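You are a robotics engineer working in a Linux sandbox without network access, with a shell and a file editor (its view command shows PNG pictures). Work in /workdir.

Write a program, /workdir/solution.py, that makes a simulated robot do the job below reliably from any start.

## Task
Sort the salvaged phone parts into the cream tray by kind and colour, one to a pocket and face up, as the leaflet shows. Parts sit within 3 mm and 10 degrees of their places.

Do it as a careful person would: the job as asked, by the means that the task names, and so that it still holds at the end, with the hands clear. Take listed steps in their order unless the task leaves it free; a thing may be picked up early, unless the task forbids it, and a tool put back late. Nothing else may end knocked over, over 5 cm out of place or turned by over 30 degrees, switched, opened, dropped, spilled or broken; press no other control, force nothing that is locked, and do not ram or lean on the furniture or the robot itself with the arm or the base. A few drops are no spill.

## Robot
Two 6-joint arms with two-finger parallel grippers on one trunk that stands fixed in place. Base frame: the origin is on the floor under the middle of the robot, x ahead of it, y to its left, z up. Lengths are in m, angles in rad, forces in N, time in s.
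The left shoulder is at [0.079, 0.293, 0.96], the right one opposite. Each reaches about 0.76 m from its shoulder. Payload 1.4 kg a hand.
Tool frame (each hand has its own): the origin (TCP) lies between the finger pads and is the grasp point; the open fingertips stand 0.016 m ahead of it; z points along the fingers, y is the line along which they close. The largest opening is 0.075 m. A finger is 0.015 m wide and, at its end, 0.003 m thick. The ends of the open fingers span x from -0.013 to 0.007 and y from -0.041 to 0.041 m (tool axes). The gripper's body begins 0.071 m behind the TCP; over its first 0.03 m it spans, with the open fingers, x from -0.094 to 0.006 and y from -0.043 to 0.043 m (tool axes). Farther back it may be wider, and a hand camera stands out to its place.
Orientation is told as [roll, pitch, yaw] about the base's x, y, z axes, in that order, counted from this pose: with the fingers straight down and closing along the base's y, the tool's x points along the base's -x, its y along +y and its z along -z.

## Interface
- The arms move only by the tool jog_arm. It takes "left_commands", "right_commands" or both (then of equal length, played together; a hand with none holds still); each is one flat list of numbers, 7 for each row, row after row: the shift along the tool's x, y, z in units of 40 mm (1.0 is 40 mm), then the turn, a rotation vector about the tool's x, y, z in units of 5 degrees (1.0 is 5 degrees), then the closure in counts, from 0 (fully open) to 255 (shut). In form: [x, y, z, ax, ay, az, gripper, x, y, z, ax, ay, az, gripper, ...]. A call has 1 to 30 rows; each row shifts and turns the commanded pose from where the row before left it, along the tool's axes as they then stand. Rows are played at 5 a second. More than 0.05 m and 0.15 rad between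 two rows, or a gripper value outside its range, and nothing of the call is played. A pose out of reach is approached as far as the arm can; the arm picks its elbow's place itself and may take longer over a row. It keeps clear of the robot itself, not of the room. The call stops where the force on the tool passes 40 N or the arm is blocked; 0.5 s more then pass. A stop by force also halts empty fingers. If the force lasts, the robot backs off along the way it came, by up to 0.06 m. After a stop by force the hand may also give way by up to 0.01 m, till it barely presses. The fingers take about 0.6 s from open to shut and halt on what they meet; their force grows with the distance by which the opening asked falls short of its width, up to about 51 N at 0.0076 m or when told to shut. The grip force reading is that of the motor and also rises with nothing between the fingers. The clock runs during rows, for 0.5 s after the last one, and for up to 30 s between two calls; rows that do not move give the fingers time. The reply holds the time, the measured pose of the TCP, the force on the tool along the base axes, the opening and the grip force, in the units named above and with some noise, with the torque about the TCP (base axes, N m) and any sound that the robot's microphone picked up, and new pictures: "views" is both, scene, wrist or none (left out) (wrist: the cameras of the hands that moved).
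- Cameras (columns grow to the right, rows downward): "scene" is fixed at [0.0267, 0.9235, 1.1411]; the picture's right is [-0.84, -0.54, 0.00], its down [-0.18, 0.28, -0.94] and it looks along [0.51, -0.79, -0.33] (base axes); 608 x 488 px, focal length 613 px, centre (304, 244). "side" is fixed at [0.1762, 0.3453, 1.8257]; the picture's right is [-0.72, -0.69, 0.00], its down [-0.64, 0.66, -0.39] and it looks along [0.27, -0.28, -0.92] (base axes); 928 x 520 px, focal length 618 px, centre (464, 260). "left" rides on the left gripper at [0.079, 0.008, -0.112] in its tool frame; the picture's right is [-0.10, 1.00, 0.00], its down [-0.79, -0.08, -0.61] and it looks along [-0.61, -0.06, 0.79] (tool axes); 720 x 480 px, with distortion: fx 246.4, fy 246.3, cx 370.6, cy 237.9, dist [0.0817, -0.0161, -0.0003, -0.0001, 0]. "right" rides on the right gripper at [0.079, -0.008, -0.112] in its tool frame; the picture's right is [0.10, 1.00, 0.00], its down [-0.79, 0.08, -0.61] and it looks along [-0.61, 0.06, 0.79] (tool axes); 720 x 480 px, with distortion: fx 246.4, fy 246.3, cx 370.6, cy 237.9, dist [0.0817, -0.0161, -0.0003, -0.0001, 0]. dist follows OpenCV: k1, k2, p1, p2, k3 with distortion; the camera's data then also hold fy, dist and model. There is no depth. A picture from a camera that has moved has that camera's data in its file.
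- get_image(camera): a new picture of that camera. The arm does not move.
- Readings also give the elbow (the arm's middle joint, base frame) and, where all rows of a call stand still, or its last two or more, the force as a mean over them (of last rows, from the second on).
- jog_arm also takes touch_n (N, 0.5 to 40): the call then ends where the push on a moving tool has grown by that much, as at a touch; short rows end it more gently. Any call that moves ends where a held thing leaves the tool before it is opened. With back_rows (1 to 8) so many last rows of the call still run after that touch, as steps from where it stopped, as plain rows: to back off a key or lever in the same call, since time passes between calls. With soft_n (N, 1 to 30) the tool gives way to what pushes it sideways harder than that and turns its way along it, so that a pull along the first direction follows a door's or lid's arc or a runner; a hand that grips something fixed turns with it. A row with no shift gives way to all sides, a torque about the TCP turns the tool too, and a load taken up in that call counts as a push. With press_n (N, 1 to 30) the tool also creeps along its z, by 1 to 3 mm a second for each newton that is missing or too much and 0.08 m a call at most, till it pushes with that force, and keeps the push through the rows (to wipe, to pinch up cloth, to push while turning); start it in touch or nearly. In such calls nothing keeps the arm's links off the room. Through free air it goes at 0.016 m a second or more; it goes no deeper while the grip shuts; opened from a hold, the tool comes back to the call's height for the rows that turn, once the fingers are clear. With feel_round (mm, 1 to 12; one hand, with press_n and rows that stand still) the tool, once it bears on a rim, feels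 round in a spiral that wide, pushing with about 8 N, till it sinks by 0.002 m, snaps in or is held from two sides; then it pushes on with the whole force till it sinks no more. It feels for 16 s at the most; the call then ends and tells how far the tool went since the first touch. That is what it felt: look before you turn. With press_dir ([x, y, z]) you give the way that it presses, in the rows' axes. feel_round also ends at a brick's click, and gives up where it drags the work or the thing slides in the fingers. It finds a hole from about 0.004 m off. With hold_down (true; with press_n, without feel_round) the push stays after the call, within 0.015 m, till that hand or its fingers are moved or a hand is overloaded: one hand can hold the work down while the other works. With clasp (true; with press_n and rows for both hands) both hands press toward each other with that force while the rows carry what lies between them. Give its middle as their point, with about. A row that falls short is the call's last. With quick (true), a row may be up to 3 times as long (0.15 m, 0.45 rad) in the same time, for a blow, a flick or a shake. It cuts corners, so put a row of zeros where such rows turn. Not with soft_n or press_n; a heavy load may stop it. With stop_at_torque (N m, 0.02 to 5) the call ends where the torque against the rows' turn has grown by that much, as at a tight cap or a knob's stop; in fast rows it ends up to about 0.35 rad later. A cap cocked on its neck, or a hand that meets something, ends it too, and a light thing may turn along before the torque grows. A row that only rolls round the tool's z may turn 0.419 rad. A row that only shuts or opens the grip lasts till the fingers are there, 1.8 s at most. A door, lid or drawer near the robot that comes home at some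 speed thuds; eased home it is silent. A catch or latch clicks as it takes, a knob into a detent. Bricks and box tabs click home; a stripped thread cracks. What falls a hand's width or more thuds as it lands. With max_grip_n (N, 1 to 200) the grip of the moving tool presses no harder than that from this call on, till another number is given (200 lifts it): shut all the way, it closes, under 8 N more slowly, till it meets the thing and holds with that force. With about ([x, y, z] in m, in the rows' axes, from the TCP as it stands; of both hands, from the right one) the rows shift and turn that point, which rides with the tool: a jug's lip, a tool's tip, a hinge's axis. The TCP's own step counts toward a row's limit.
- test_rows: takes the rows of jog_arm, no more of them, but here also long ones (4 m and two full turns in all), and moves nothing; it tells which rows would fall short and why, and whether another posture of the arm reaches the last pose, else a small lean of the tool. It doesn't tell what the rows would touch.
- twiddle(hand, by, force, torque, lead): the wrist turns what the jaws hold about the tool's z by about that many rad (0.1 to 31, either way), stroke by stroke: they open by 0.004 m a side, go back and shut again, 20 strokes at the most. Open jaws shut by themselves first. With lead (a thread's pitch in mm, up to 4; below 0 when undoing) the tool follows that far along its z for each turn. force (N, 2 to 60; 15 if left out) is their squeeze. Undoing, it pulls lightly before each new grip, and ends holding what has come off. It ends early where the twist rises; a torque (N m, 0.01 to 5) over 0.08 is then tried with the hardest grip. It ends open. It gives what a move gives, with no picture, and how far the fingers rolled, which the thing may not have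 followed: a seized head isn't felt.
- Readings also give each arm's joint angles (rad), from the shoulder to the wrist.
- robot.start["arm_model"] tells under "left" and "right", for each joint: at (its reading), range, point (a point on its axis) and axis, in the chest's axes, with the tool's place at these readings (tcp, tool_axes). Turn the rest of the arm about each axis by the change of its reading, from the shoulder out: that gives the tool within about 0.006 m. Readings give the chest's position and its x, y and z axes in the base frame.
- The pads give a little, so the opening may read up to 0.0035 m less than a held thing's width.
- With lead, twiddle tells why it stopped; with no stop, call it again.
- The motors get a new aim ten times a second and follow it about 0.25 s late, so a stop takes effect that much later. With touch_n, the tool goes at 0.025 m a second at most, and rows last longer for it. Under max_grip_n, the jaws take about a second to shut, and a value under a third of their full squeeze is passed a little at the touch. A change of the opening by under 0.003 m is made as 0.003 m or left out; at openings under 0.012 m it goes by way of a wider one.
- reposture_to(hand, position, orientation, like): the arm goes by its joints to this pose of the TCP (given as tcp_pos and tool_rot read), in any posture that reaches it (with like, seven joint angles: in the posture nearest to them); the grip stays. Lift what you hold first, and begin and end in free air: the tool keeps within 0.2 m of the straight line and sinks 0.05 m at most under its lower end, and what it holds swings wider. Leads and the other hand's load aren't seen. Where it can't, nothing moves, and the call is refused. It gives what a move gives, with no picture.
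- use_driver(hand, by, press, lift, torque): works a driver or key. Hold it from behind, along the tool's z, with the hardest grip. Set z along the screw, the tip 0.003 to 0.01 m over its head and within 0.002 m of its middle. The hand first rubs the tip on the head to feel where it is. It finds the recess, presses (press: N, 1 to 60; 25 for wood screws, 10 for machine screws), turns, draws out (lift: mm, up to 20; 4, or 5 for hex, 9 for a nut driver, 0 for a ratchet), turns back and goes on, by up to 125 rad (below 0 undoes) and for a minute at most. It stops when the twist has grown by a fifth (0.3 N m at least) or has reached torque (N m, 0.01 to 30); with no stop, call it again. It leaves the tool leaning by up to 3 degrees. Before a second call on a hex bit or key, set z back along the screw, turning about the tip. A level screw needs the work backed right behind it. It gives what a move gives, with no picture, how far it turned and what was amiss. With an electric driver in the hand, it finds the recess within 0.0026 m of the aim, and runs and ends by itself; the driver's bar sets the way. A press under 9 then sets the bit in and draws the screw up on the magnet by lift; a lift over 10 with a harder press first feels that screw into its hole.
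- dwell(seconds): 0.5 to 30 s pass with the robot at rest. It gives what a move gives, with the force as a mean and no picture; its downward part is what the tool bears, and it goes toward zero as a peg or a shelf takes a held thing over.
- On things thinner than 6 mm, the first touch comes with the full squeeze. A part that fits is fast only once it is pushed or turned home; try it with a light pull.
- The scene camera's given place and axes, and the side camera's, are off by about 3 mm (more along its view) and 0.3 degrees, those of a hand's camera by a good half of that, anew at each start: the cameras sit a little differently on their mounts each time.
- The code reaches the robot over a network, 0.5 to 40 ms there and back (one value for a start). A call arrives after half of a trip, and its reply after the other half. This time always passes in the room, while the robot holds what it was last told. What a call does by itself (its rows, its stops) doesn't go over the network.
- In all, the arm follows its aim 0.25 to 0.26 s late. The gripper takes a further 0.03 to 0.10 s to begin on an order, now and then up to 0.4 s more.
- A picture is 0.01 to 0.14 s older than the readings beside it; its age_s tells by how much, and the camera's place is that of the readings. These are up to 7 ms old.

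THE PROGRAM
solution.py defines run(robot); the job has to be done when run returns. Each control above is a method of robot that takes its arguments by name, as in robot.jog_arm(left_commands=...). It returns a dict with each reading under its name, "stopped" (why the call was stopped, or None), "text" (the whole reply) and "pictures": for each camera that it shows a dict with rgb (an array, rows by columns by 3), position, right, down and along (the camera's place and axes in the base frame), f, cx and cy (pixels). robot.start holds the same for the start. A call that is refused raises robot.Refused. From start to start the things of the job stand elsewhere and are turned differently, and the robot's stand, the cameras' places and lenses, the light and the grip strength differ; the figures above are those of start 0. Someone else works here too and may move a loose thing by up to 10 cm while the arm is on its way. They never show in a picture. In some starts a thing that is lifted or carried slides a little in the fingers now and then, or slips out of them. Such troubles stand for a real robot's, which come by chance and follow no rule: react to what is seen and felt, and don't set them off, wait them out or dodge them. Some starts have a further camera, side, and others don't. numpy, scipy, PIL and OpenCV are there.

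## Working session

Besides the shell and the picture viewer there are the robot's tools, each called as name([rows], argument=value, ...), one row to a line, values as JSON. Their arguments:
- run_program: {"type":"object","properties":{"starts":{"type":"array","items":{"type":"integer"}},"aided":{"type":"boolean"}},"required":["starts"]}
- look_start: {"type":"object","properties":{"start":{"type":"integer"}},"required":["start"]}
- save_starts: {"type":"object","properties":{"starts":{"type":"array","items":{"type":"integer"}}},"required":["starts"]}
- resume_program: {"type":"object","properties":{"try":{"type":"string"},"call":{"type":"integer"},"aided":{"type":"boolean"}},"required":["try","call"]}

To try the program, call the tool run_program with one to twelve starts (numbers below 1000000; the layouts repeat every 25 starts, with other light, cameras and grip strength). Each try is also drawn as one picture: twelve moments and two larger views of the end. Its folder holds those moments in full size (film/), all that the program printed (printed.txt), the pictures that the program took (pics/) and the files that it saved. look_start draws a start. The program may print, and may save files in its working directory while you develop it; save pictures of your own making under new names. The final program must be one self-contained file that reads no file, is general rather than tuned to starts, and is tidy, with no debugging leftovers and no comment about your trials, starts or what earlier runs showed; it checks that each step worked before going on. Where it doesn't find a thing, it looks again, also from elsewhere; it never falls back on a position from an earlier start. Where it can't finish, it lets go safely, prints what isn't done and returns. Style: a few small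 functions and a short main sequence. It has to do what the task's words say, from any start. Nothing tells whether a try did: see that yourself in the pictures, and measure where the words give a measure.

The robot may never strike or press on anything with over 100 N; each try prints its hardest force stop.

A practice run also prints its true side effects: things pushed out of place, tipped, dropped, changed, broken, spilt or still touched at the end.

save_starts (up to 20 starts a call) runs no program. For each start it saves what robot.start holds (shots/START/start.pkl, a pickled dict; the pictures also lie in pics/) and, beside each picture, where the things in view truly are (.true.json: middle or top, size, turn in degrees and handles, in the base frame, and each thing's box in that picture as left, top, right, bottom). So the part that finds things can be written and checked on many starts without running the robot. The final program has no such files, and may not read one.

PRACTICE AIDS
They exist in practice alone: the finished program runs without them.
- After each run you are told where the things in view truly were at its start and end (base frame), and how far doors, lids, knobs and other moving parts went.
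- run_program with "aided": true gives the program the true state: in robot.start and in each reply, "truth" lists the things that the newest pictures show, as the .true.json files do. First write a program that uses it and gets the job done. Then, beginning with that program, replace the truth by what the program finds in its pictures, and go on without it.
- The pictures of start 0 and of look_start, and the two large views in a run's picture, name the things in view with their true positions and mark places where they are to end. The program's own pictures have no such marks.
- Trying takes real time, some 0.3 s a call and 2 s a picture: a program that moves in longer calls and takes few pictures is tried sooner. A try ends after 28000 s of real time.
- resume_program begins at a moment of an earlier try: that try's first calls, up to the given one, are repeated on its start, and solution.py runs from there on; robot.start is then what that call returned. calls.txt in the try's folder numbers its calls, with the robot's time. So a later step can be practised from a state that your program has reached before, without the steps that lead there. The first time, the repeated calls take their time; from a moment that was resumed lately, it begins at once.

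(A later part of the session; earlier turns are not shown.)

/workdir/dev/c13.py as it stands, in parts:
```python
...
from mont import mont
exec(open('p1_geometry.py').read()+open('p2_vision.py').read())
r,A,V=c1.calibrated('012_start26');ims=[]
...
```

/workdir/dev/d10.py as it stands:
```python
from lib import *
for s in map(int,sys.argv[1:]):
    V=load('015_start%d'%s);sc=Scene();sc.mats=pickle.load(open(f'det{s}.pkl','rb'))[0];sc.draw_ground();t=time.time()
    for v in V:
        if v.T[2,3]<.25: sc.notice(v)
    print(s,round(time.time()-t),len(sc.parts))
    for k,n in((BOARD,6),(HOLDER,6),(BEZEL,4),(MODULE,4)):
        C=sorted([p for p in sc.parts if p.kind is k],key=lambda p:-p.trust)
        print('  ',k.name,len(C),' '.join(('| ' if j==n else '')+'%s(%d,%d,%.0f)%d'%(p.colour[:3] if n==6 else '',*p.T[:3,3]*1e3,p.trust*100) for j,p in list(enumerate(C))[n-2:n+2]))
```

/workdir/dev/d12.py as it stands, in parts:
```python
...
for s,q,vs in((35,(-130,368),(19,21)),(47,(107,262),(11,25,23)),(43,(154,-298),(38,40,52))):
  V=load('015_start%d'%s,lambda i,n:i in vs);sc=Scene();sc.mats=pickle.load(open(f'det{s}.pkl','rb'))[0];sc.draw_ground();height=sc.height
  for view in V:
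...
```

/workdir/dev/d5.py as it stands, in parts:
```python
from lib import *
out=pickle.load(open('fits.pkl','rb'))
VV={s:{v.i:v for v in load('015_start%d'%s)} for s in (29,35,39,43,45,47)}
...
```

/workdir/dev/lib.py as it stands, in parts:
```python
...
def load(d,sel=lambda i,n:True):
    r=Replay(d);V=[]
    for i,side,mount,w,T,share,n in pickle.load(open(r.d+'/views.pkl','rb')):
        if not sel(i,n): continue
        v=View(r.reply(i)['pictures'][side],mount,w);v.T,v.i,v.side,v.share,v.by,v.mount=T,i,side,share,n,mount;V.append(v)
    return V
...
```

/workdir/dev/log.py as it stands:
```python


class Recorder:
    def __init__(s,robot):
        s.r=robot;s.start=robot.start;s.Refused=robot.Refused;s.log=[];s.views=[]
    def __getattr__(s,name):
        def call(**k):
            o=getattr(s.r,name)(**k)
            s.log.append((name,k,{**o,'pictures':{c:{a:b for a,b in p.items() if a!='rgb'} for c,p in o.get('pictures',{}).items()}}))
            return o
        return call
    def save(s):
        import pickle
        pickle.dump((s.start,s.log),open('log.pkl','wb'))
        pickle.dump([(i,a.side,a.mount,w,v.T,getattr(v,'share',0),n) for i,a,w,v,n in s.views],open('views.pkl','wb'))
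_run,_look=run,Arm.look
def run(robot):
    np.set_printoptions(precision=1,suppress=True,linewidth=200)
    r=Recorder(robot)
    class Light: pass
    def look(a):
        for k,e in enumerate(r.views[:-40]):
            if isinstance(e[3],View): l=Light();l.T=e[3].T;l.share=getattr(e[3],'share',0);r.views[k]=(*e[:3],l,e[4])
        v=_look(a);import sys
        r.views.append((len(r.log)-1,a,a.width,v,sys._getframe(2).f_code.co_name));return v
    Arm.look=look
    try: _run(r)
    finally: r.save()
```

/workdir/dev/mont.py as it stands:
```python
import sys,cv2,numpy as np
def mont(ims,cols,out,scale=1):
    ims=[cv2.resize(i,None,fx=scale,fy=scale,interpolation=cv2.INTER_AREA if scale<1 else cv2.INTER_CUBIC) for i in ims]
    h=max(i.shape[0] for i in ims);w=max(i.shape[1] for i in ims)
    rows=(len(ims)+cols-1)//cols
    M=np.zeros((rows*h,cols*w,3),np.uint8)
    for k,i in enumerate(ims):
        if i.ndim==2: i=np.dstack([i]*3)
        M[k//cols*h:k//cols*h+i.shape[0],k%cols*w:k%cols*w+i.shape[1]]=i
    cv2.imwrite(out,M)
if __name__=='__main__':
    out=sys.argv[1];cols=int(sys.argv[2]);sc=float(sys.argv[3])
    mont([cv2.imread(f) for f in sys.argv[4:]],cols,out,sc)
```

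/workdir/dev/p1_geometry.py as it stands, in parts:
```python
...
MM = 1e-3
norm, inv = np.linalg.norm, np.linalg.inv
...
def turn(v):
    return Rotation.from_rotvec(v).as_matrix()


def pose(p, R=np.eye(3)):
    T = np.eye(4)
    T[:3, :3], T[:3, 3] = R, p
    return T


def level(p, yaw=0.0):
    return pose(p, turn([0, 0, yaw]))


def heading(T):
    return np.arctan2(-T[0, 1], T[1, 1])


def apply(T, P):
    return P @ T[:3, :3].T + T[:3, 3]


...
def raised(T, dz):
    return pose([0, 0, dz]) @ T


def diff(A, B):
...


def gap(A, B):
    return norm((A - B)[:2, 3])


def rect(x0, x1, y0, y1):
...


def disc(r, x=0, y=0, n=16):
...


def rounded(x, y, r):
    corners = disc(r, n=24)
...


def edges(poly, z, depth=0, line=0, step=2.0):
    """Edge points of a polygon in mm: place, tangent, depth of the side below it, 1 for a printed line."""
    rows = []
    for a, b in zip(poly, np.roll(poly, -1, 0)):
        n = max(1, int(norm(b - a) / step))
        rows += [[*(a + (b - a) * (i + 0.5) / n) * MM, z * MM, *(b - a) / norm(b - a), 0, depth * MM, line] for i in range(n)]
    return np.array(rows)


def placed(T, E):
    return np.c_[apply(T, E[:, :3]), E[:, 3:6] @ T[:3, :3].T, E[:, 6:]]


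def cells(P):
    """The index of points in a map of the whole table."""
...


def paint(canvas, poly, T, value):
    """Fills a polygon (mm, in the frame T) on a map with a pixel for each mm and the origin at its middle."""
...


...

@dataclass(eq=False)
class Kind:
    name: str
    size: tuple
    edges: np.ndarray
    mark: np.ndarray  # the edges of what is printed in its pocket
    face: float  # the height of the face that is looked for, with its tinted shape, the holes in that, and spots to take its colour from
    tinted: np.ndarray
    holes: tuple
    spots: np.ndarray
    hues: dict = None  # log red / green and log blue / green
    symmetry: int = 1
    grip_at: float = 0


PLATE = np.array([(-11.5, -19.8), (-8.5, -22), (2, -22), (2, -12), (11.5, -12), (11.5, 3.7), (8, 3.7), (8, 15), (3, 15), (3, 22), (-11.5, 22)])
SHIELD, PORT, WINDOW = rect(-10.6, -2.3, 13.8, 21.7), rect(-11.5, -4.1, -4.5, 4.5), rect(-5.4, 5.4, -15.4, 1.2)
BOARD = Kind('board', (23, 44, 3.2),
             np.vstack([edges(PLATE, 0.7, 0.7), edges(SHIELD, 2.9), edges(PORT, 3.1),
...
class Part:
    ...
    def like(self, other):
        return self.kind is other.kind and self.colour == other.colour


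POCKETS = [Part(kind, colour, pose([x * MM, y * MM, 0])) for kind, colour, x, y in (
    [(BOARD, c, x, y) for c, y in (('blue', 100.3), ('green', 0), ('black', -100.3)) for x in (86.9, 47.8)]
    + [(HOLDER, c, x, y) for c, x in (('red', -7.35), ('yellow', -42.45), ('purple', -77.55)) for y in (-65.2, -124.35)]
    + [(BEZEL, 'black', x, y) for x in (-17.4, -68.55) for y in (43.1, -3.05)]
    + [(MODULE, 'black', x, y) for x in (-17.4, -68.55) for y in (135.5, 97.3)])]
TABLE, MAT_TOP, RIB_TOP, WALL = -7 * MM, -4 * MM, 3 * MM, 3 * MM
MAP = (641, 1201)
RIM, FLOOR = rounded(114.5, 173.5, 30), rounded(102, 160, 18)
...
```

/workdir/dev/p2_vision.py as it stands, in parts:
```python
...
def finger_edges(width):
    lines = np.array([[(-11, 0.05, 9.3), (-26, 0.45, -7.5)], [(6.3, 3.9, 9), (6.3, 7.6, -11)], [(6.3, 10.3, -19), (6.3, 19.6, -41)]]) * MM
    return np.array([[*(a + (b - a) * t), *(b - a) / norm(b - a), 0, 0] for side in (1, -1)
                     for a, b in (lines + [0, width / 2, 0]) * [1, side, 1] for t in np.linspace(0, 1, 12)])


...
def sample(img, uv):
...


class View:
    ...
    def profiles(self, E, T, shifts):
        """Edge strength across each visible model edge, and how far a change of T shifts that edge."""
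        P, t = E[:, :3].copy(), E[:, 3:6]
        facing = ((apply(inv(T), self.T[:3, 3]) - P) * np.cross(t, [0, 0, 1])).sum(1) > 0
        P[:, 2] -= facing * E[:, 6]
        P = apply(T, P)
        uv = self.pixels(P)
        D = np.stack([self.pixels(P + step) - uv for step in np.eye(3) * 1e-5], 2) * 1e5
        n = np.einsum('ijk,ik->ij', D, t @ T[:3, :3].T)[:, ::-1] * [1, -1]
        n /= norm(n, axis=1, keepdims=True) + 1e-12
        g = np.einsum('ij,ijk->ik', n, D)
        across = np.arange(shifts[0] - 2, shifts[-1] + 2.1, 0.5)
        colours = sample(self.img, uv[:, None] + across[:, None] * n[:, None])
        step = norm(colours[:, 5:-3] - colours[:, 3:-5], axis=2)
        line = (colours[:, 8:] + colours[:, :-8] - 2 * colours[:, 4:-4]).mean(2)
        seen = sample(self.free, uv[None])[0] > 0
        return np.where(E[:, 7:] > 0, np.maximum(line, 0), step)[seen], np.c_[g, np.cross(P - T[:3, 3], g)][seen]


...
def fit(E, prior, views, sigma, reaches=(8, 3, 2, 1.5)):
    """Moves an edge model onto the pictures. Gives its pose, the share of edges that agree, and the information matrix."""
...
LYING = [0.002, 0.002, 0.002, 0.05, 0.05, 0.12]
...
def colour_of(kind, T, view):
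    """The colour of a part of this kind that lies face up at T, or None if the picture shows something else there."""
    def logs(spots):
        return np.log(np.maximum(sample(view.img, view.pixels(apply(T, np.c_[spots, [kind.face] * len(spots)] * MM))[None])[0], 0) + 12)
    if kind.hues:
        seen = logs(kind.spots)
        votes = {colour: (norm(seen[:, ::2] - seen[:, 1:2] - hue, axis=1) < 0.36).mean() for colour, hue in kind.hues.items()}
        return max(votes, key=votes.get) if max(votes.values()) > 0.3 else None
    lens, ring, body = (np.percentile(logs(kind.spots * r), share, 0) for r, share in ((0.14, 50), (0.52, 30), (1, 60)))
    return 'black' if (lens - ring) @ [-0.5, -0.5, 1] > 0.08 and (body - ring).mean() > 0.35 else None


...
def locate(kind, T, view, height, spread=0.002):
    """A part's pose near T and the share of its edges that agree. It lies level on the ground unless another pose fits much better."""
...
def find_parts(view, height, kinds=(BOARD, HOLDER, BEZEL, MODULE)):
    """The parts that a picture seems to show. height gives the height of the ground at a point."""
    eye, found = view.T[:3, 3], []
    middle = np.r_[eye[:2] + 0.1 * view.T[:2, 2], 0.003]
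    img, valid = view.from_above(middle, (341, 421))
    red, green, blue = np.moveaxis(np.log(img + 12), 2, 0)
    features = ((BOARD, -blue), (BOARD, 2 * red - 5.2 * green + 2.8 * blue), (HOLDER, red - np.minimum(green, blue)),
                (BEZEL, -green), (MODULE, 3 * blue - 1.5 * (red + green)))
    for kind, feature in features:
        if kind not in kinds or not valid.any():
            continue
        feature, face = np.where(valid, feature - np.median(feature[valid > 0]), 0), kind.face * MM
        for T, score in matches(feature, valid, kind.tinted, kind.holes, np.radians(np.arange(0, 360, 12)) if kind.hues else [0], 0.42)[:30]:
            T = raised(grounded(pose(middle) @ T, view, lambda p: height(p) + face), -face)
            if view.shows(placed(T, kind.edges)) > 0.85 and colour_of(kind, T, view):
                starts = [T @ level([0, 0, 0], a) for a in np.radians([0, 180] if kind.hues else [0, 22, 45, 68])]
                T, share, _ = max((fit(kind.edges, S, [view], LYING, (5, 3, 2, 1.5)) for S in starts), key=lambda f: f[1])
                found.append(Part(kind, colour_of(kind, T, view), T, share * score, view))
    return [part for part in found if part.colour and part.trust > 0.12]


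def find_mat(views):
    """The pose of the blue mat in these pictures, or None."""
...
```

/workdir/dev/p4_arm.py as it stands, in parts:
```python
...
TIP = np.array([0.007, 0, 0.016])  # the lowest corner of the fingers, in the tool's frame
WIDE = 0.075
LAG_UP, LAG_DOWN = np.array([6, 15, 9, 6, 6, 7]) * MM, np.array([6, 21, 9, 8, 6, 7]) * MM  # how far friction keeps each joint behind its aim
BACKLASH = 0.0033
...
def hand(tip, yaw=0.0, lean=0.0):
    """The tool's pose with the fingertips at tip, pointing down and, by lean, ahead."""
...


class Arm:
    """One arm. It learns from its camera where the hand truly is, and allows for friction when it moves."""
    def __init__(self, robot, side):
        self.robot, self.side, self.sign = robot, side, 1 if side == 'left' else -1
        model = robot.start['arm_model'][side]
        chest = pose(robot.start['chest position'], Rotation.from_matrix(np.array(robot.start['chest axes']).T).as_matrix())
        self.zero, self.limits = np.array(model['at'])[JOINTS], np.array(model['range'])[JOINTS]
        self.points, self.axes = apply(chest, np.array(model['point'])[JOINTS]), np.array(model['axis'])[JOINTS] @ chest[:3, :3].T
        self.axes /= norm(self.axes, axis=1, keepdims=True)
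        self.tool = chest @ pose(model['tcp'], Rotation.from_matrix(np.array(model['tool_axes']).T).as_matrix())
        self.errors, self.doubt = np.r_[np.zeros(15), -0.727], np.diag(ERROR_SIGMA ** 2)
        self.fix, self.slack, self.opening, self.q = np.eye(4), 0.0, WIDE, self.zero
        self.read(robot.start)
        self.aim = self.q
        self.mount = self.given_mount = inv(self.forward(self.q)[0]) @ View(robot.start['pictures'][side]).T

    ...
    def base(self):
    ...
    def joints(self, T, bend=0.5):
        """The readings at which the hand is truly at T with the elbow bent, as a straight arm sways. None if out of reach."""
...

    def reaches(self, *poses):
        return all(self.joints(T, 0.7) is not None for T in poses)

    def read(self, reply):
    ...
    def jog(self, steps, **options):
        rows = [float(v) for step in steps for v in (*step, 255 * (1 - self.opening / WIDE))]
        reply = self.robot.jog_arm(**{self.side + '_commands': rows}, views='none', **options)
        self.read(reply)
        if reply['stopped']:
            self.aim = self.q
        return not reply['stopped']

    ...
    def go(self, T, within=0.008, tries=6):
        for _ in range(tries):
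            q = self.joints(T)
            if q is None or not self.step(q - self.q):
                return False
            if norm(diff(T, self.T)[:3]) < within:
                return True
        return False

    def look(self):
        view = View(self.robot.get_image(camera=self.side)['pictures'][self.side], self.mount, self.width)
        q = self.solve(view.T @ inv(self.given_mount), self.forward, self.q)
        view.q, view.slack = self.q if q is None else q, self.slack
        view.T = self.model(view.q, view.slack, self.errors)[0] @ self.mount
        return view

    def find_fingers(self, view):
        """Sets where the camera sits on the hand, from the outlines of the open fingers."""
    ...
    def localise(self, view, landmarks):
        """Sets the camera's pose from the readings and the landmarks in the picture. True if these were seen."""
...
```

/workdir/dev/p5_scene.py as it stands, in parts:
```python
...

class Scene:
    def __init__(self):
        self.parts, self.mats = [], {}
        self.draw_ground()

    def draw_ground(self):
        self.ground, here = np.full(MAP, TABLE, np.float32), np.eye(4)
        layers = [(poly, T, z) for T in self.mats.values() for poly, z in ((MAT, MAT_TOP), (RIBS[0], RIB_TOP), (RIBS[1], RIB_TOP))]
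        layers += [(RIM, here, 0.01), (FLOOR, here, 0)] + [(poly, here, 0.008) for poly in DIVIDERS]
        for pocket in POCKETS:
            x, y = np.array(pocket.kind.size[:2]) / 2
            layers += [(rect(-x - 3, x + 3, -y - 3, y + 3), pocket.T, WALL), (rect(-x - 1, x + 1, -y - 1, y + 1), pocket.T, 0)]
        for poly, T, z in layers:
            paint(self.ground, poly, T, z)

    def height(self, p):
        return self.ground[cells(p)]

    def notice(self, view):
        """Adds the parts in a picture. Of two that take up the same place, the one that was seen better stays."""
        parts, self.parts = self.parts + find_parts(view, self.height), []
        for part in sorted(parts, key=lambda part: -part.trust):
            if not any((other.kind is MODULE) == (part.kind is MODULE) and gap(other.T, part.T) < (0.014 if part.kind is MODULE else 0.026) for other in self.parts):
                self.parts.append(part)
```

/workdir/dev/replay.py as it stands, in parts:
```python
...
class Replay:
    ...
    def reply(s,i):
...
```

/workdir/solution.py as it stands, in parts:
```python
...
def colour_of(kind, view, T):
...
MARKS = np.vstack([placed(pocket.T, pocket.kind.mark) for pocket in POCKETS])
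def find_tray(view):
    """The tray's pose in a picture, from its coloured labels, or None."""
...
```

View /workdir/dev/m1.png

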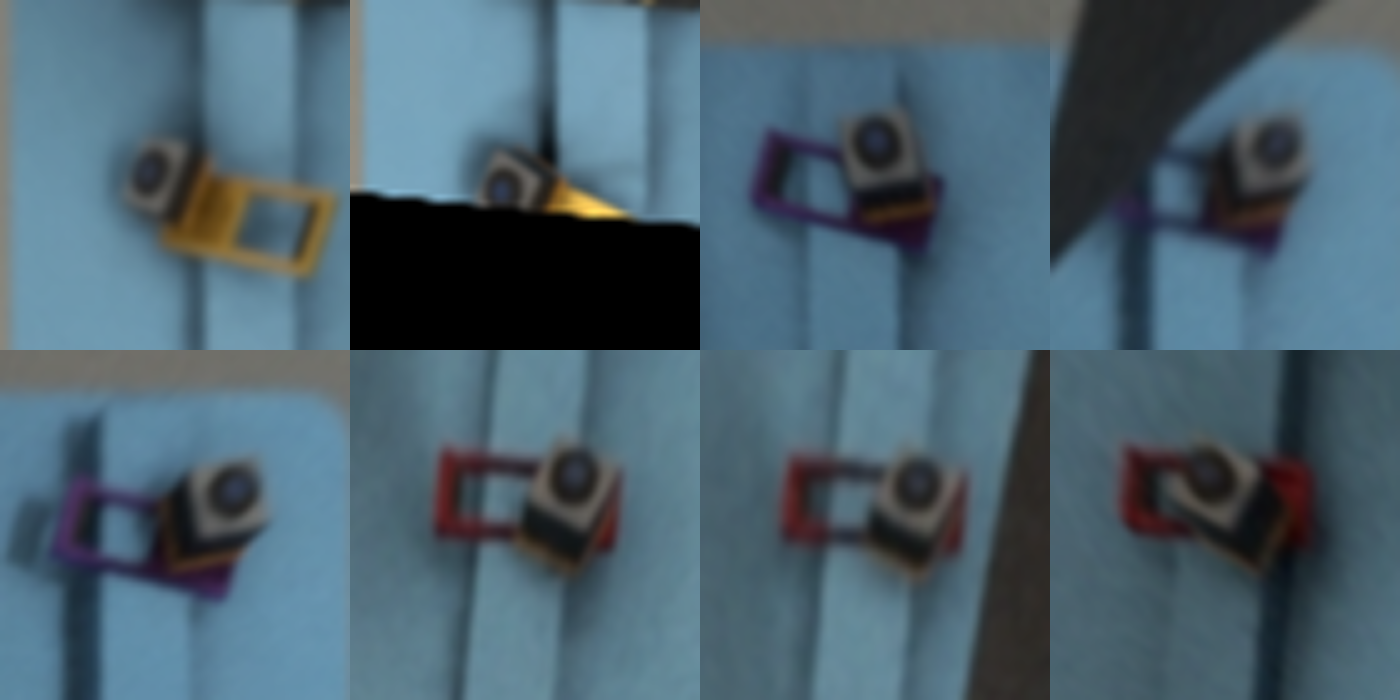

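```bash
cd /workdir/dev; python - <<'E'
s=open('p1_geometry.py').read()
a=s.index("def edges(");b=s.index("def placed(")
s=s[:a]+'''def edges(poly, z, inside=(0, 0, 0), depth=0, style=0, step=2.0):
    """Edge points of a polygon in mm: place, tangent, depth of the side below, style, and how the colour inside differs, if known."""
    rows = []
    for a, b in zip(poly, np.roll(poly, -1, 0)):
        n = max(1, int(norm(b - a) / step))
        rows += [[*(a + (b - a) * (i + 0.5) / n) * MM, z * MM, *(b - a) / norm(b - a), 0, depth * MM, style, *inside] for i in range(n)]
    return np.array(rows)


'''+s[b:]
a=s.index("BOARD = Kind(");b=s.index("@dataclass(eq=False)\nclass Part")
s=s[:a]+'''LINE, FACING = 1, -1  # styles of edge: a printed line, and one that shows only from its own side
DARK, LIGHT, GOLD, LENS, DYED = (-0.6, -0.6, -0.5), (0.6, 0.6, 0.5), (0.9, 0.4, -0.3), (-0.3, 0.3, 1.1), (0.3, -0.55, -0.8)
BOARD = Kind('board', (23, 44, 3.2),
             np.vstack([edges(PLATE, 0.7, DARK, 0.7), edges(SHIELD, 2.9), edges(PORT, 3.1),
                        edges(disc(2.2, -7.4, -9.5, 8), 2.2, GOLD), edges(rect(7.9, 9.5, -8.3, 2.3), 2.4, GOLD, step=2.5)]),
             edges(rect(-5.72, 5.72, -10.95, 10.95), 0, DARK, step=3.7), 1, PLATE, (SHIELD, PORT),
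             np.array([*product((2, 4), range(-9, 14, 3)), *product((-6, -8), (7, 9, 11))]),
             {'blue': (-0.46, 0.37), 'green': (-0.6, -0.54), 'black': (0.03, -0.07)}, grip_at=-3.5)
HOLDER = Kind('holder', (15, 36, 2), np.vstack([edges(rect(-7.3, 7.3, -18, 18), 1.5, DYED, 1.5), edges(WINDOW[::-1], 1.5, DYED, 1.5)]),
              edges(rect(-3.8, 3.8, -8.95, 8.95), 0, DARK, step=3.5), 1.5, rect(-7.3, 7.3, -18, 18), (WINDOW,),
              np.array([*product((-5, -2, 2, 5), range(3, 17, 3))]), {'red': (1.24, 0.13), 'yellow': (0.23, -0.8), 'purple': (0.41, 0.58)})
BEZEL = Kind('bezel', (32, 32, 3),
             np.vstack([edges(rounded(16, 16, 8.2), 2.3, depth=2.3), edges(disc(9.5, n=24), 3, DARK), edges(disc(3.7, n=10), 3, LENS)]),
             edges(disc(7.44), 0, style=LINE), 3, disc(9.5), (), disc(13.5), symmetry=4)
MODULE = Kind('module', (14, 14, 7.5),
              np.vstack([edges(rect(-6.9, 6.9, -6.9, 6.9), 6.5, depth=6.5), edges(rect(-6.7, 6.7, -6.7, 6.7), 6.7, LIGHT, style=FACING),
                         edges(rect(-6.7, 6.7, -6.7, 6.7), 1, -np.array(GOLD), style=FACING), edges(disc(4.7), 7.3, DARK), edges(disc(2.2, n=10), 7.3, LENS)]),
              edges(disc(2.8), 0, style=LINE), 7.2, disc(1.9), (), disc(6.2), symmetry=4)


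'''+s[b:]
open('p1_geometry.py','w').write(s)
s=open('p2_vision.py').read()
s=s.replace("*(b - a) / norm(b - a), 0, 0] for side","*(b - a) / norm(b - a), 0, 0, 0, 0, 0] for side")
s=s.replace("""        facing = ((apply(inv(T), self.T[:3, 3]) - P) * np.cross(t, [0, 0, 1])).sum(1) > 0
        P[:, 2] -= facing * E[:, 6]
""","""        sight = apply(inv(T), self.T[:3, 3]) - P
        facing = (sight * np.cross(t, [0, 0, 1])).sum(1) / norm(sight, axis=1)
        P[:, 2] -= (facing > 0) * E[:, 6]
""")
s=s.replace("""        step = norm(colours[:, 5:-3] - colours[:, 3:-5], axis=2)
        line = (colours[:, 8:] + colours[:, :-8] - 2 * colours[:, 4:-4]).mean(2)
        seen = sample(self.free, uv[None])[0] > 0
        return np.where(E[:, 7:] > 0, np.maximum(line, 0), step)[seen], np.c_[g, np.cross(P - T[:3, 3], g)][seen]
""","""        step = colours[:, 5:-3] - colours[:, 3:-5]
        step = np.where(E[:, 8:].any(1)[:, None], np.einsum('ijk,ik->ij', step, E[:, 8:]), norm(step, axis=2))
        line = (colours[:, 8:] + colours[:, :-8] - 2 * colours[:, 4:-4]).mean(2)
        seen = (sample(self.free, uv[None])[0] > 0) & ((E[:, 7] != FACING) | (facing > 0.2))
        return np.maximum(np.where(E[:, 7:8] == LINE, line, step), 0)[seen], np.c_[g, np.cross(P - T[:3, 3], g)][seen]
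""")
open('p2_vision.py','w').write(s)
E
cat > d13.py <<'E'
from lib import *
K={'board':BOARD,'holder':HOLDER,'bezel':BEZEL,'module':MODULE}
out=pickle.load(open('fits.pkl','rb'))
VV={s:{v.i:v for v in load('015_start%d'%s)} for s in (29,35,39,43,45,47)}
for k in K:
    r=[fit(K[k].edges,o[3],[VV[o[0]][o[1]]],LYING,(3,2,1.5))[1] for o in out if o[2]==k];print(k,np.percentile(r,[10,50,90])*100)
def module(p): return np.vstack([edges(rect(-p['b'],p['b'],-p['b'],p['b']),p['z2'],depth=p['z2']),edges(rect(-p['a'],p['a'],-p['a'],p['a']),p['z'],LIGHT,style=FACING),edges(rect(-p['c'],p['c'],-p['c'],p['c']),p['z3'],-np.array(GOLD),style=FACING),edges(disc(p['d']),p['dz'],DARK),edges(disc(p['e'],n=10),p['dz'],LENS)])
P={'module':(module,dict(a=6.7,b=6.9,c=6.7,z=6.7,z2=6.5,z3=1,d=4.7,e=2.2,dz=7.3))}
for k,(f,p) in P.items():
    O=[list(o) for o in out if o[2]==k];O.sort(key=lambda o:norm(VV[o[0]][o[1]].T[:3,3]-o[3][:3,3]));O=O[:60]
    for o in O:
        eye=VV[o[0]][o[1]].T[:3,3];r=o[3][:3,3]-eye;o[3]=level(eye+r*(o[5]-eye[2])/r[2],heading(o[3]))
    def score(p,upd=False):
        E=f(p);r=[]
        for o in O:
            T,sh,_=fit(E,o[3],[VV[o[0]][o[1]]],[.002]*2+[.00002,.002,.002,.05],(2,1.5));r.append(sh)
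            if upd:o[3]=T
        return np.mean(r)
    b=score(p,True);print(k,round(b,3))
    for st in (.5,.4,.3,.3,.2,.2,.1,.1):
        for n in p:
            for sg in(1,-1):
                q={**p,n:round(p[n]+sg*st,2)};c=score(q)
                if c>b: b,p=c,q;break
        b=score(p,True)
    print(k,round(b,3),p)
E
python d13.py; python d12.py | awk '$5!="" ' | grep -v "None |"
```

```text
board [53.8 63.9 80.3]
holder [52.4 68.1 86.2]
bezel [66.1 81.6 89.4]
module [63.8 80.5 90.5]
module 0.768
module 0.806 {'a': 6.4, 'b': 6.9, 'c': 7.0, 'z': 6.0, 'z2': 6.0, 'z3': 0.8, 'd': 4.7, 'e': 2.1, 'dz': 7.3}
35 19 holder 0 [-129.  358.    3.] 66 1.0 yellow 18 yellow | [-130.  359.    3.] 0 17 yellow
35 19 holder 1 [-144.  366.   -4.] 61 1.0 yellow 16 yellow | [-144.  366.   -4.] 0 15 yellow
35 19 holder 2 [-134.  371.   -4.] 60 1.0 yellow 14 yellow | [-131.  370.   -4.] 0 15 yellow
35 19 holder 3 [-140.  354.    3.] 60 1.0 yellow 20 yellow | [-144.  356.   13.] 35 42 yellow
35 19 module 9 [-129.  373.   -4.] 30 1.0 black 31 black | [-130.  369.   -4.] 33 56 black
35 21 module 1 [-133.  372.   -4.] 60 0.68 black 34 black | [-134.  368.   -3.] 35 52 black
47 11 module 1 [107. 259.   3.] 71 1.0 black 53 black | [107. 259.   3.] 0 44 black
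47 23 module 1 [113. 252.  -4.] 50 1.0 black 44 black | [113. 252.  -4.] 0 41 black
47 23 module 2 [108. 267.   3.] 45 0.65 None 26 black | [101. 270.   3.] 0 25 black
47 23 module 13 [ 92. 254.  -4.] 36 1.0 None 15 black | [ 89. 265.   9.] 37 35 black
47 25 module 1 [114. 250.  -4.] 66 1.0 black 45 black | [113. 251.  -4.] 0 42 black
43 38 module 0 [ 164. -308.   -4.] 57 1.0 black 70 black | [ 155. -305.    3.] 0 67 black
43 40 module 9 [ 153. -306.    3.] 42 1.0 black 67 black | [ 153. -305.    3.] 0 67 black
43 40 module 17 [ 143. -303.    3.] 39 1.0 black 63 black | [ 153. -305.    3.] 0 66 black
43 40 module 24 [ 159. -288.   -4.] 34 1.0 None 36 black | [ 159. -289.    0.] 35 48 None
43 52 module 4 [ 154. -302.    3.] 50 1.0 black 59 black | [ 154. -302.    3.] 0 55 black
43 52 module 5 [ 158. -286.   -4.] 48 1.0 None 31 black | [ 162. -284.   -4.] 0 28 black
43 52 module 6 [ 152. -303.   -4.] 48 1.0 black 26 black | [ 151. -303.   -4.] 0 23 black
```

```bash
cd /workdir/dev; python - <<'E'
s=open('p1_geometry.py').read()
s=s.replace("edges(rect(-6.9, 6.9, -6.9, 6.9), 6.5, depth=6.5), edges(rect(-6.7, 6.7, -6.7, 6.7), 6.7, LIGHT, style=FACING)","edges(rect(-6.9, 6.9, -6.9, 6.9), 6, depth=6), edges(rect(-6.4, 6.4, -6.4, 6.4), 6, LIGHT, style=FACING)")
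s=s.replace("edges(rect(-6.7, 6.7, -6.7, 6.7), 1, -np.array(GOLD), style=FACING)","edges(rect(-7, 7, -7, 7), 0.8, -np.array(GOLD), style=FACING)").replace("disc(2.2, n=10), 7.3","disc(2.1, n=10), 7.3")
s=s.replace("np.array([*product((-5, -2, 2, 5), range(3, 17, 3))])","np.array([*product((-6, 6), range(-16, 17, 4)), *product((-3, 0, 3), (-16.7, 3, 9, 16))])")
s=s.replace("""    @@""","")
open('p1_geometry.py','w').write(s)
s=open('p2_vision.py').read()
s=s.replace("max(votes.values()) > 0.3","max(votes.values()) > 0.2")
s=s.replace("else [0], 0.42)[:30]","else [0], 0.38)[:30]").replace("part.trust > 0.12","part.trust > 0.1")
open('p2_vision.py','w').write(s)
s=open('p5_scene.py').read()
s=s[:s.index("    def notice")]+'''    def notice(self, view):
        """Adds the parts in a picture. Of two that take up the same place, the one that was seen better stays."""
        parts, self.parts = self.parts + find_parts(view, self.height), []
        for part in sorted(parts, key=lambda part: -part.trust):
            if not any(other.hides(part) for other in self.parts):
                self.parts.append(part)
'''
open('p5_scene.py','w').write(s)
s=open('p1_geometry.py').read()
s=s.replace('''other.colour


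POCKETS''','''other.colour

    def hides(self, other):
        """Whether other is only another sighting of this part, or of a piece of it."""
        if other.kind is MODULE:
            return gap(self.T, other.T) < 0.013 and (self.kind is MODULE or other.trust < self.trust / 2)
        return gap(self.T, other.T) < (0.012 if other.trust > 0.7 * self.trust else 0.031) and (self.kind is not MODULE or other.kind is BEZEL)


POCKETS''')
open('p1_geometry.py','w').write(s)
E
export OMP_NUM_THREADS=1 OPENBLAS_NUM_THREADS=1; (python d10.py 29 35 39 > o1.txt &  python d10.py 43 45 47 > o2.txt; wait); cat o1.txt o2.txt
```

```text
29 21 55
   board 33 gre(129,359,3)43 blu(77,-362,4)43 | bla(212,-112,-6)17 bla(210,-157,-6)17
   holder 7 yel(-49,-364,4)54 yel(-116,350,4)44 | yel(-39,-53,2)12
   bezel 5 (-53,261,2)78 (-167,-270,3)73 | (-64,-610,-7)29
   module 10 (31,310,-4)71 (238,-282,-7)47 | (78,85,0)13 (19,-257,-4)13
35 21 50
   board 30 gre(103,352,3)40 gre(40,352,3)38 | bla(226,-169,-8)18 bla(225,-139,-6)17
   holder 6 pur(100,259,3)46 yel(-139,358,4)12
   bezel 7 (-149,-363,3)74 (-82,259,3)71 | (-64,-611,-7)29 (84,93,-0)16
   module 7 (145,-385,-7)42 (78,84,-0)12 | (-83,-125,-1)12 (-83,-70,-0)11
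39 21 47
   board 27 gre(155,362,3)40 blu(103,-338,4)37 | bla(-243,-251,-6)15 bla(52,558,-8)13
   holder 6 yel(-90,354,3)47 yel(-19,-335,3)35
   bezel 5 (-138,-239,3)67 (-82,-240,3)65 | (-61,-611,-6)25
   module 9 (-126,312,-3)66 (-31,-353,-3)40 | (160,256,-5)16 (-83,-113,0)13
43 21 48
   board 27 blu(209,-395,3)41 blu(143,-389,4)37 | bla(-159,-528,-7)18 bla(157,-294,4)17
   holder 6 pur(236,-287,-3)16 pur(213,-296,4)14
   bezel 5 (-27,-278,2)69 (-41,-371,3)68 | (-63,-612,-7)27
   module 10 (-113,324,-4)63 (163,-307,-3)43 | (147,-304,7)27 (-83,-114,0)13
45 21 49
   board 32 blu(80,-335,3)40 blu(15,-337,3)30 | gre(46,2,-5)16 bla(-160,-526,-7)14
   holder 6 pur(78,-241,3)36 pur(88,252,3)36
   bezel 5 (-169,-251,4)58 (-170,-344,3)52 | (-62,-610,-6)25
   module 6 (183,256,-7)52 (92,260,3)50 | (79,85,-0)14 (-83,-133,0)11
47 22 54
   board 31 gre(41,359,3)35 gre(105,359,3)34 | bla(38,-101,3)16 bla(87,-97,-4)16
   holder 7 yel(-140,358,4)47 pur(102,267,3)30 | red(-10,-115,-2)10
   bezel 6 (-45,-266,3)73 (-80,266,4)65 | (-62,-613,-7)28 (83,95,-1)15
   module 10 (54,210,-8)44 (113,250,-4)37 | (151,-345,-4)15 (78,85,-0)13
```

```bash
cd /workdir/dev; python - <<'E'
s=open('p1_geometry.py').read()
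s=s.replace("    grip_at: float = 0\n","    grip_at: float = 0\n    tips: tuple = (-2.5, 0.8)  # the best and the greatest height of the fingertips over its underside\n")
s=s.replace("disc(6.2), symmetry=4)","disc(6.2), symmetry=4, tips=(2.5, 4))")
s=s.replace('''    def hides(self''','''    def fills(self, pocket):
        twist = abs((heading(self.T) * self.kind.symmetry + np.pi) % (2 * np.pi) - np.pi) / self.kind.symmetry
        return self.like(pocket) and gap(self.T, pocket.T) < 0.0021 and twist < 0.14 and self.T[2, 3] < 0.0014 and self.T[2, 2] > 0.997

    def hides(self''')
open('p1_geometry.py','w').write(s)
s=open('p4_arm.py').read()
s=s.replace('''    def reaches(self, *poses):
        return all(self.joints(T, 0.7) is not None for T in poses)
''','''    def strain(self, T):
        """How awkward a pose is for the arm: infinite out of reach, or where the camera would come near the leaflet."""
        q = self.joints(T, 0.66)
        if q is None or np.arcsin(T[0, 2]) < min(0.55, 9 * (apply(T, TIP)[0] - 0.055)) - 0.02 and abs(T[1, 3]) < 0.25 and T[0, 3] > 0.04:
            return np.inf
        return 0.25 / (q[2] - 0.4) + (abs(2 * (q - self.limits.mean(1)) / np.ptp(self.limits, axis=1)) ** 4).sum() / 2
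''')
s=s.replace('''            if q is None or not self.step(q - self.q):
                return False
            if norm(diff(T, self.T)[:3]) < within:
                return True
''','''            if q is None or not self.step(q - self.q):
                print('   GO FAIL', q is None, self.text[:300])
                return False
            if within<.004: print('   go',within*1e3,diff(self.T,T)*1e3)
            if norm(diff(T, self.T)[:3]) < within:
                return True
''')
s=s.replace("        self.read(reply)\n        if reply['stopped']:","        self.read(reply);self.text=str(reply['stopped'])+reply['text']\n        if reply['stopped']:")
s=s.replace('''    def look(self):''','''    def set_fingers(self, opening):
        self.opening = opening
        self.jog([np.zeros(6)], max_grip_n=GRIP_FORCE)

    def look(self):''')
s=s.replace("WIDE = 0.075\n","WIDE, GRIP_FORCE = 0.075, 12\n")
s=s.replace("self.fix, self.slack, self.opening, self.q = np.eye(4), 0.0, WIDE, self.zero","self.fix, self.slack, self.opening, self.q, self.parked = np.eye(4), 0.0, WIDE, self.zero, False")
open('p4_arm.py','w').write(s)
s=open('p5_scene.py').read()
s+='''
    def heights(self, without):
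        """The ground with the other parts on it."""
        heights = self.ground.copy()
        for part in sorted(self.parts, key=lambda part: part.T[2, 3] + part.kind.size[2] * MM):
            if part is not without and part.trust > SURE:
                x, y, z = part.kind.size
                paint(heights, rounded(x / 2, y / 2, 2), part.T, part.T[2, 3] + z * MM + norm(part.T[2, :2] * [x, y]) * MM / 2)
        return np.maximum(heights, self.ground)

    def filling(self, pocket):
        return next((part for part in self.parts if part.trust > SURE and part.fills(pocket)), None)

    def loose(self):
        return [part for part in self.parts if not any(part.fills(pocket) for pocket in POCKETS)]

    def landmarks(self):
        parts = [self.filling(pocket) for pocket in POCKETS]
        return np.vstack([placed(part.T, part.kind.edges[::3]) if part else placed(pocket.T, pocket.kind.mark) for part, pocket in zip(parts, POCKETS)])
'''
s=s.replace("class Scene:","SURE = 0.25\n\n\nclass Scene:")
open('p5_scene.py','w').write(s)
E
cat > p6_plan.py <<'E'


# ---------------------------------------------------------------- choosing grips

HOVER = 0.03
LEANS = np.radians([0, 8, 16, 22, 27, 32, 37, 43, 50])
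RELAYS = [level([-0.17, y, TABLE], yaw) for y in (0.03, -0.04, 0.1, -0.11) for yaw in np.radians([0, 90, -90, 180, 45, -45, 135, -135])]


@dataclass
class Grip:
    arm: Arm
    lean: float
    quarter: int  # quarter turns of the hand against the part

    def on(self, kind, T, slide=0):
        """The hand's pose on a part at T, with the middle of what the slanting fingertips touch at the part's gripping point."""
        rise = (1.5 - max(kind.tips[0], -1) + (kind is MODULE) * 4) * MM
        ahead = (min(rise / np.tan(self.lean + 0.07), 0.015 * np.cos(self.lean)) - rise * np.tan(self.lean)) / 2
        if kind is MODULE:
            T = level(apply(T, np.array([0, 0, 0.0035])) - [0, 0, 0.0035], heading(T))
        return T @ level([kind.grip_at * MM, 0, 0], self.quarter * np.pi / 2) @ hand([slide - ahead, 0, kind.tips[0] * MM], 0, self.lean)


def hovering(H):
    return raised(H, max(0, HOVER - apply(H, TIP)[2]))


def headroom(heights, H, kind, room):
    """The least height of the fingers over what lies under them, as they close from room beside a part."""
    t, u, v = np.meshgrid([0, 0.06, 0.15, 0.3, 0.5, 0.8], np.linspace(0, 1, 12), np.linspace(0, 1, 7))
    x, y = 0.008 - u * (0.017 + 0.022 * t), kind.size[1] * MM / 2 + 0.001 + v * (room + 0.003 + 0.0055 * t)
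    P = apply(H, np.vstack([np.stack([x, side * y, 0.016 - 0.03 * t], -1).reshape(-1, 3) for side in (1, -1)]))
    return (P[:, 2] - heights[cells(P)]).min()


def pick_pose(grip, kind, T, heights):
    """The hand's pose for picking a part up, the room beside each finger and a price for the squeeze, or None."""
    best = None
    for room, slide in product((0.005, 0.003), (0, -0.003, 0.003)):
        H = grip.on(kind, T, slide)
        rise = max(0, -headroom(heights, H, kind, room))
        price = 100 * rise + 150 * (0.005 - room + abs(slide))
        if rise < (kind.tips[1] - kind.tips[0]) * MM and (best is None or price < best[2]):
            best = raised(H, rise * (kind is MODULE)), room, price
    return best


def grips(arms, kind, T, heights=None):
    """The grips with which a part can be set down at T or, given the heights around it, picked up there, with their prices."""
    found = {}
    for arm, lean, quarter in product(arms, LEANS, range(0, 4, 1 if kind.symmetry > 1 else 2)):
        grip = Grip(arm, lean, quarter)
        H, _, price = (grip.on(kind, T), 0, 0) if heights is None else pick_pose(grip, kind, T, heights) or (None, 0, np.inf)
        if price < np.inf and (price := price + arm.strain(H)) < np.inf and arm.strain(hovering(H)) < np.inf:
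            key = arm, lean, quarter * (kind.symmetry == 1)
            found[key] = min(found.get(key, (np.inf,)), (price + lean / 2 + 0.1 * arm.parked, grip), key=lambda f: f[0])
    return found


def link(picks, places):
    """The cheapest way to carry a part: its price, and the grips as they stand to the part at the two ends."""
    ways = [(picks[key][0] + places[key][0], picks[key][1], places[key][1]) for key in picks if key in places]
    return min(ways, key=lambda way: way[0], default=(np.inf, None, None))


def plan(arms, scene, part, goal):
    """The next move toward goal: its price, two grips and where it ends. It goes by way of the table where one grip won't do."""
    heights = scene.heights(part)
    picks, places = grips(arms, part.kind, part.T, heights), grips(arms, part.kind, goal) if goal is not None else {}
    best = *link(picks, places), goal
    free = [T for T in RELAYS if picks and heights[cells(apply(T, np.c_[disc(0.04, n=60), np.zeros(60)] * np.linspace(0, 1, 12)[:, None, None]).reshape(-1, 3))].max() < TABLE + MM]
    for i, T in enumerate(free):
        if best[0] < np.inf and i % 8 == 0:
            break
        there = grips(arms, part.kind, T, heights)
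        price, *first = link(picks, there)
        best = min(best, (price + 1 + (link(there, places)[0] if goal is not None else 0), *first, T), key=lambda way: way[0])
    return best
E
cat > p7_moves.py <<'E'


# ---------------------------------------------------------------- moving parts

class Failed(Exception):
    pass


def need(condition, trouble):
    if not condition:
        raise Failed(trouble)


def rise(arm):
    return apply(arm.T, TIP)[2] > HOVER - 0.008 or arm.go(hovering(arm.T))


def travel(arm, H):
    arm.parked = False
    return rise(arm) and arm.go(hovering(H), 0.005)


def park(arm):
    if not arm.parked:
        rise(arm)
        arm.parked = arm.go(hand(arm.base + [0.3, 0.45 * arm.sign, 0.86]), 0.03)


def observe(arm, scene):
    view = arm.look()
    arm.localise(view, scene.landmarks())
    return view


def track(part, view, scene, spread):
    """Updates a part's pose from a close picture. False if it isn't there."""
    T, share = locate(part.kind, part.T, view, scene.height, spread)
    print('   track',part,diff(T,part.T)*1e3,'z',round(T[2,3]*1e3,1),'share',round(share,2),'loc',round(view.share,2),view.i)
    if share > 0.42 and colour_of(part.kind, T, view) == part.colour:
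        part.T, part.trust = T, max(share * 0.8, SURE + 0.05)
        return True
    return False


def in_hand(arm, view, kind, guess):
    """The held part's pose in the tool's frame."""
    T, view.T = view.T, arm.mount
    held, share, _ = fit(kind.edges, guess, [view], [0.0015, 0.0005, 0.0015, 0.02, 0.08, 0.02], (8, 3, 2, 1.5))
    view.T = T
    print('   in hand',diff(held,guess)*1e3,round(share,2),'loc',round(view.share,2),view.i)
    need(share > 0.35, 'the part is not seen in the hand')
    return held


def squared(held):
    """A part's pose in the tool's frame after the fingers have centred it and turned it square to their pads."""
    side = max((held[:3, i] * s for i in (0, 1) for s in (1, -1)), key=lambda axis: axis[1])
    return pose(held[:3, 3] * [1, 0, 1], turn(np.cross(side, [0, 1, 0])) @ held[:3, :3])


def pick(scene, part, grip):
    """Lifts a part and gives its pose in the hand."""
    arm, kind, heights = grip.arm, part.kind, scene.heights(part)
    H, room, _ = pick_pose(grip, kind, part.T, heights)
    arm.opening = kind.size[1] * MM + 2 * room
    need(travel(arm, H), 'the hand did not get there')
    for spread, above in ((0.004, 0.008), (0.002, 0)):
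        view = observe(arm, scene)
        if not track(part, view, scene, spread):
            scene.parts.remove(part)
            scene.notice(view)
            raise Failed('the part is not there')
        H = (pick_pose(grip, kind, part.T, heights) or [None])[0]
        need(H is not None, 'there is no room for the fingers')
        arm.go(raised(H, above), 0.0018, 3)
    need(gap(arm.T, H) < 0.004 and abs(arm.T[2, 3] - H[2, 3]) < 0.005, 'the fingers did not get around the part')
    held = squared(inv(arm.T) @ part.T)
    arm.set_fingers(0)
    print('   closed',arm.width,'tip z',apply(arm.T,TIP)[2]*1e3)
    need(abs(arm.width - kind.size[1] * MM + 0.001) < 0.003, 'the fingers missed the part')
    need(rise(arm), 'the part slipped')
    return held


def place(scene, part, grip, held, goal):
    """Lets the held part go as low over goal as the fingers can, and looks how it lies."""
    arm, kind, heights = grip.arm, part.kind, scene.heights(part)
    H = grip.on(kind, goal)
    need(travel(arm, H), 'the part did not get there')
    for above, within in ((0.005, 0.0015), (0, 0.0008)):
        held = in_hand(arm, observe(arm, scene), kind, held)
        H = pose(goal[:3, 3] - H[:3, :3] @ held[:3, 3], H[:3, :3])
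        H = raised(H, max(0, -headroom(heights, H, kind, 0.003)) + 0.001)
        arm.go(raised(H, above), within, 5)
    print('   release at',diff(arm.T@held,goal)*1e3)
    arm.set_fingers(kind.size[1] * MM + 0.006)
    part.T = level([*(arm.T @ held)[:2, 3], goal[2, 3]], heading(arm.T @ held))
    rise(arm)
    trust,part.trust=part.trust,0
    need(track(part, observe(arm, scene), scene, 0.002), 'the part is not where it was put')
    print('   lies at',diff(part.T,goal)*1e3)
E
cat > x_main.py <<'E'


def calibrate(arm):
    arm.parked=False
    for x, y, z in ((0.42, 0.05 + 0.08 * arm.sign, 0.93), (0.40, 0.05, 0.86), (0.36, 0.1 * arm.sign, 0.9), (0.46, 0.14 * arm.sign, 0.9)):
        arm.go(hand(arm.base + [x, y, z], 0, 0.15), 0.02)
        view = arm.look()
        T = find_tray(view) if arm.find_fingers(view) else None
        if T is not None:
            view.T = inv(T) @ view.T
            if arm.localise(view, MARKS):
                return True
    return False


def survey(arm, scene):
    views = []
    for k, y in enumerate((0.03, 0.2, 0.36) if arm.sign > 0 else (-0.09, -0.26, -0.42)):
        for x in np.linspace(-0.15, 0.63 + arm.base[0] if k else 0.04, 4 if k else 3)[::(-1) ** k]:
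            H = min((hand([x, y, 0.06], 0, lean) for lean in LEANS), key=lambda H: arm.strain(H) + H[0, 2])
            if arm.strain(H) < np.inf and arm.go(H, 0.012):
                views.append(observe(arm, scene))
            else: print('survey skip',arm.side,x,y)
    mat = find_mat(views)
    if mat is not None:
        scene.mats[arm.side] = mat
        scene.draw_ground()
    for view in views:
        scene.notice(view)


def run(robot):
    import pickle,time
    scene=Scene()
    L, R = arms = [Arm(robot, s) for s in ('left', 'right')]
    park(R)
    for arm in arms:
        calibrate(arm);survey(arm,scene)
        if arm is L: park(arm)
    for p in scene.parts:
        p.view=None
        if p.trust>.2: print(p,diff(p.T,np.eye(4))*1e3,round(p.trust,2))
    for pocket in POCKETS:
        for attempt in range(4):
            if scene.filling(pocket): break
            parts=[p for p in scene.loose() if p.like(pocket) and p.trust>SURE]
            if not parts: print('none for',pocket);break
            if attempt==0 or part not in parts: part=parts[0]
            t=time.time();price,a,b,goal=plan(arms,scene,part,pocket.T)
            if a is None: print('no plan',pocket);break
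            print(pocket,attempt,'from',diff(part.T,np.eye(4))*1e3,a.arm.side,round(np.degrees(a.lean)),a.quarter,b.quarter,'to',diff(goal,np.eye(4))*1e3,round(price,2),'plan s',round(time.time()-t,1),'call',len(robot.log))
            for other in arms:
                if other is not a.arm: park(other)
            try: place(scene,part,b,pick(scene,part,a),goal)
            except Failed as e:
                print('   FAILED',e)
                a.arm.set_fingers(min(WIDE,part.kind.size[1]*MM+.008));rise(a.arm);scene.notice(observe(a.arm,scene))
        if pocket is POCKETS[LAST]: break
    for arm in arms: park(arm)
LAST=5
E
sed -i 's/v=_look(a);import sys/v=_look(a);v.i=len(r.log)-1;import sys/' log.py
cat > build.sh <<'E'
cd /workdir/dev; cat p[0-9]_*.py $1 log.py > ../solution.py; python -m py_compile ../solution.py
E
sh build.sh x_main.py
```

```text
(no output)
```

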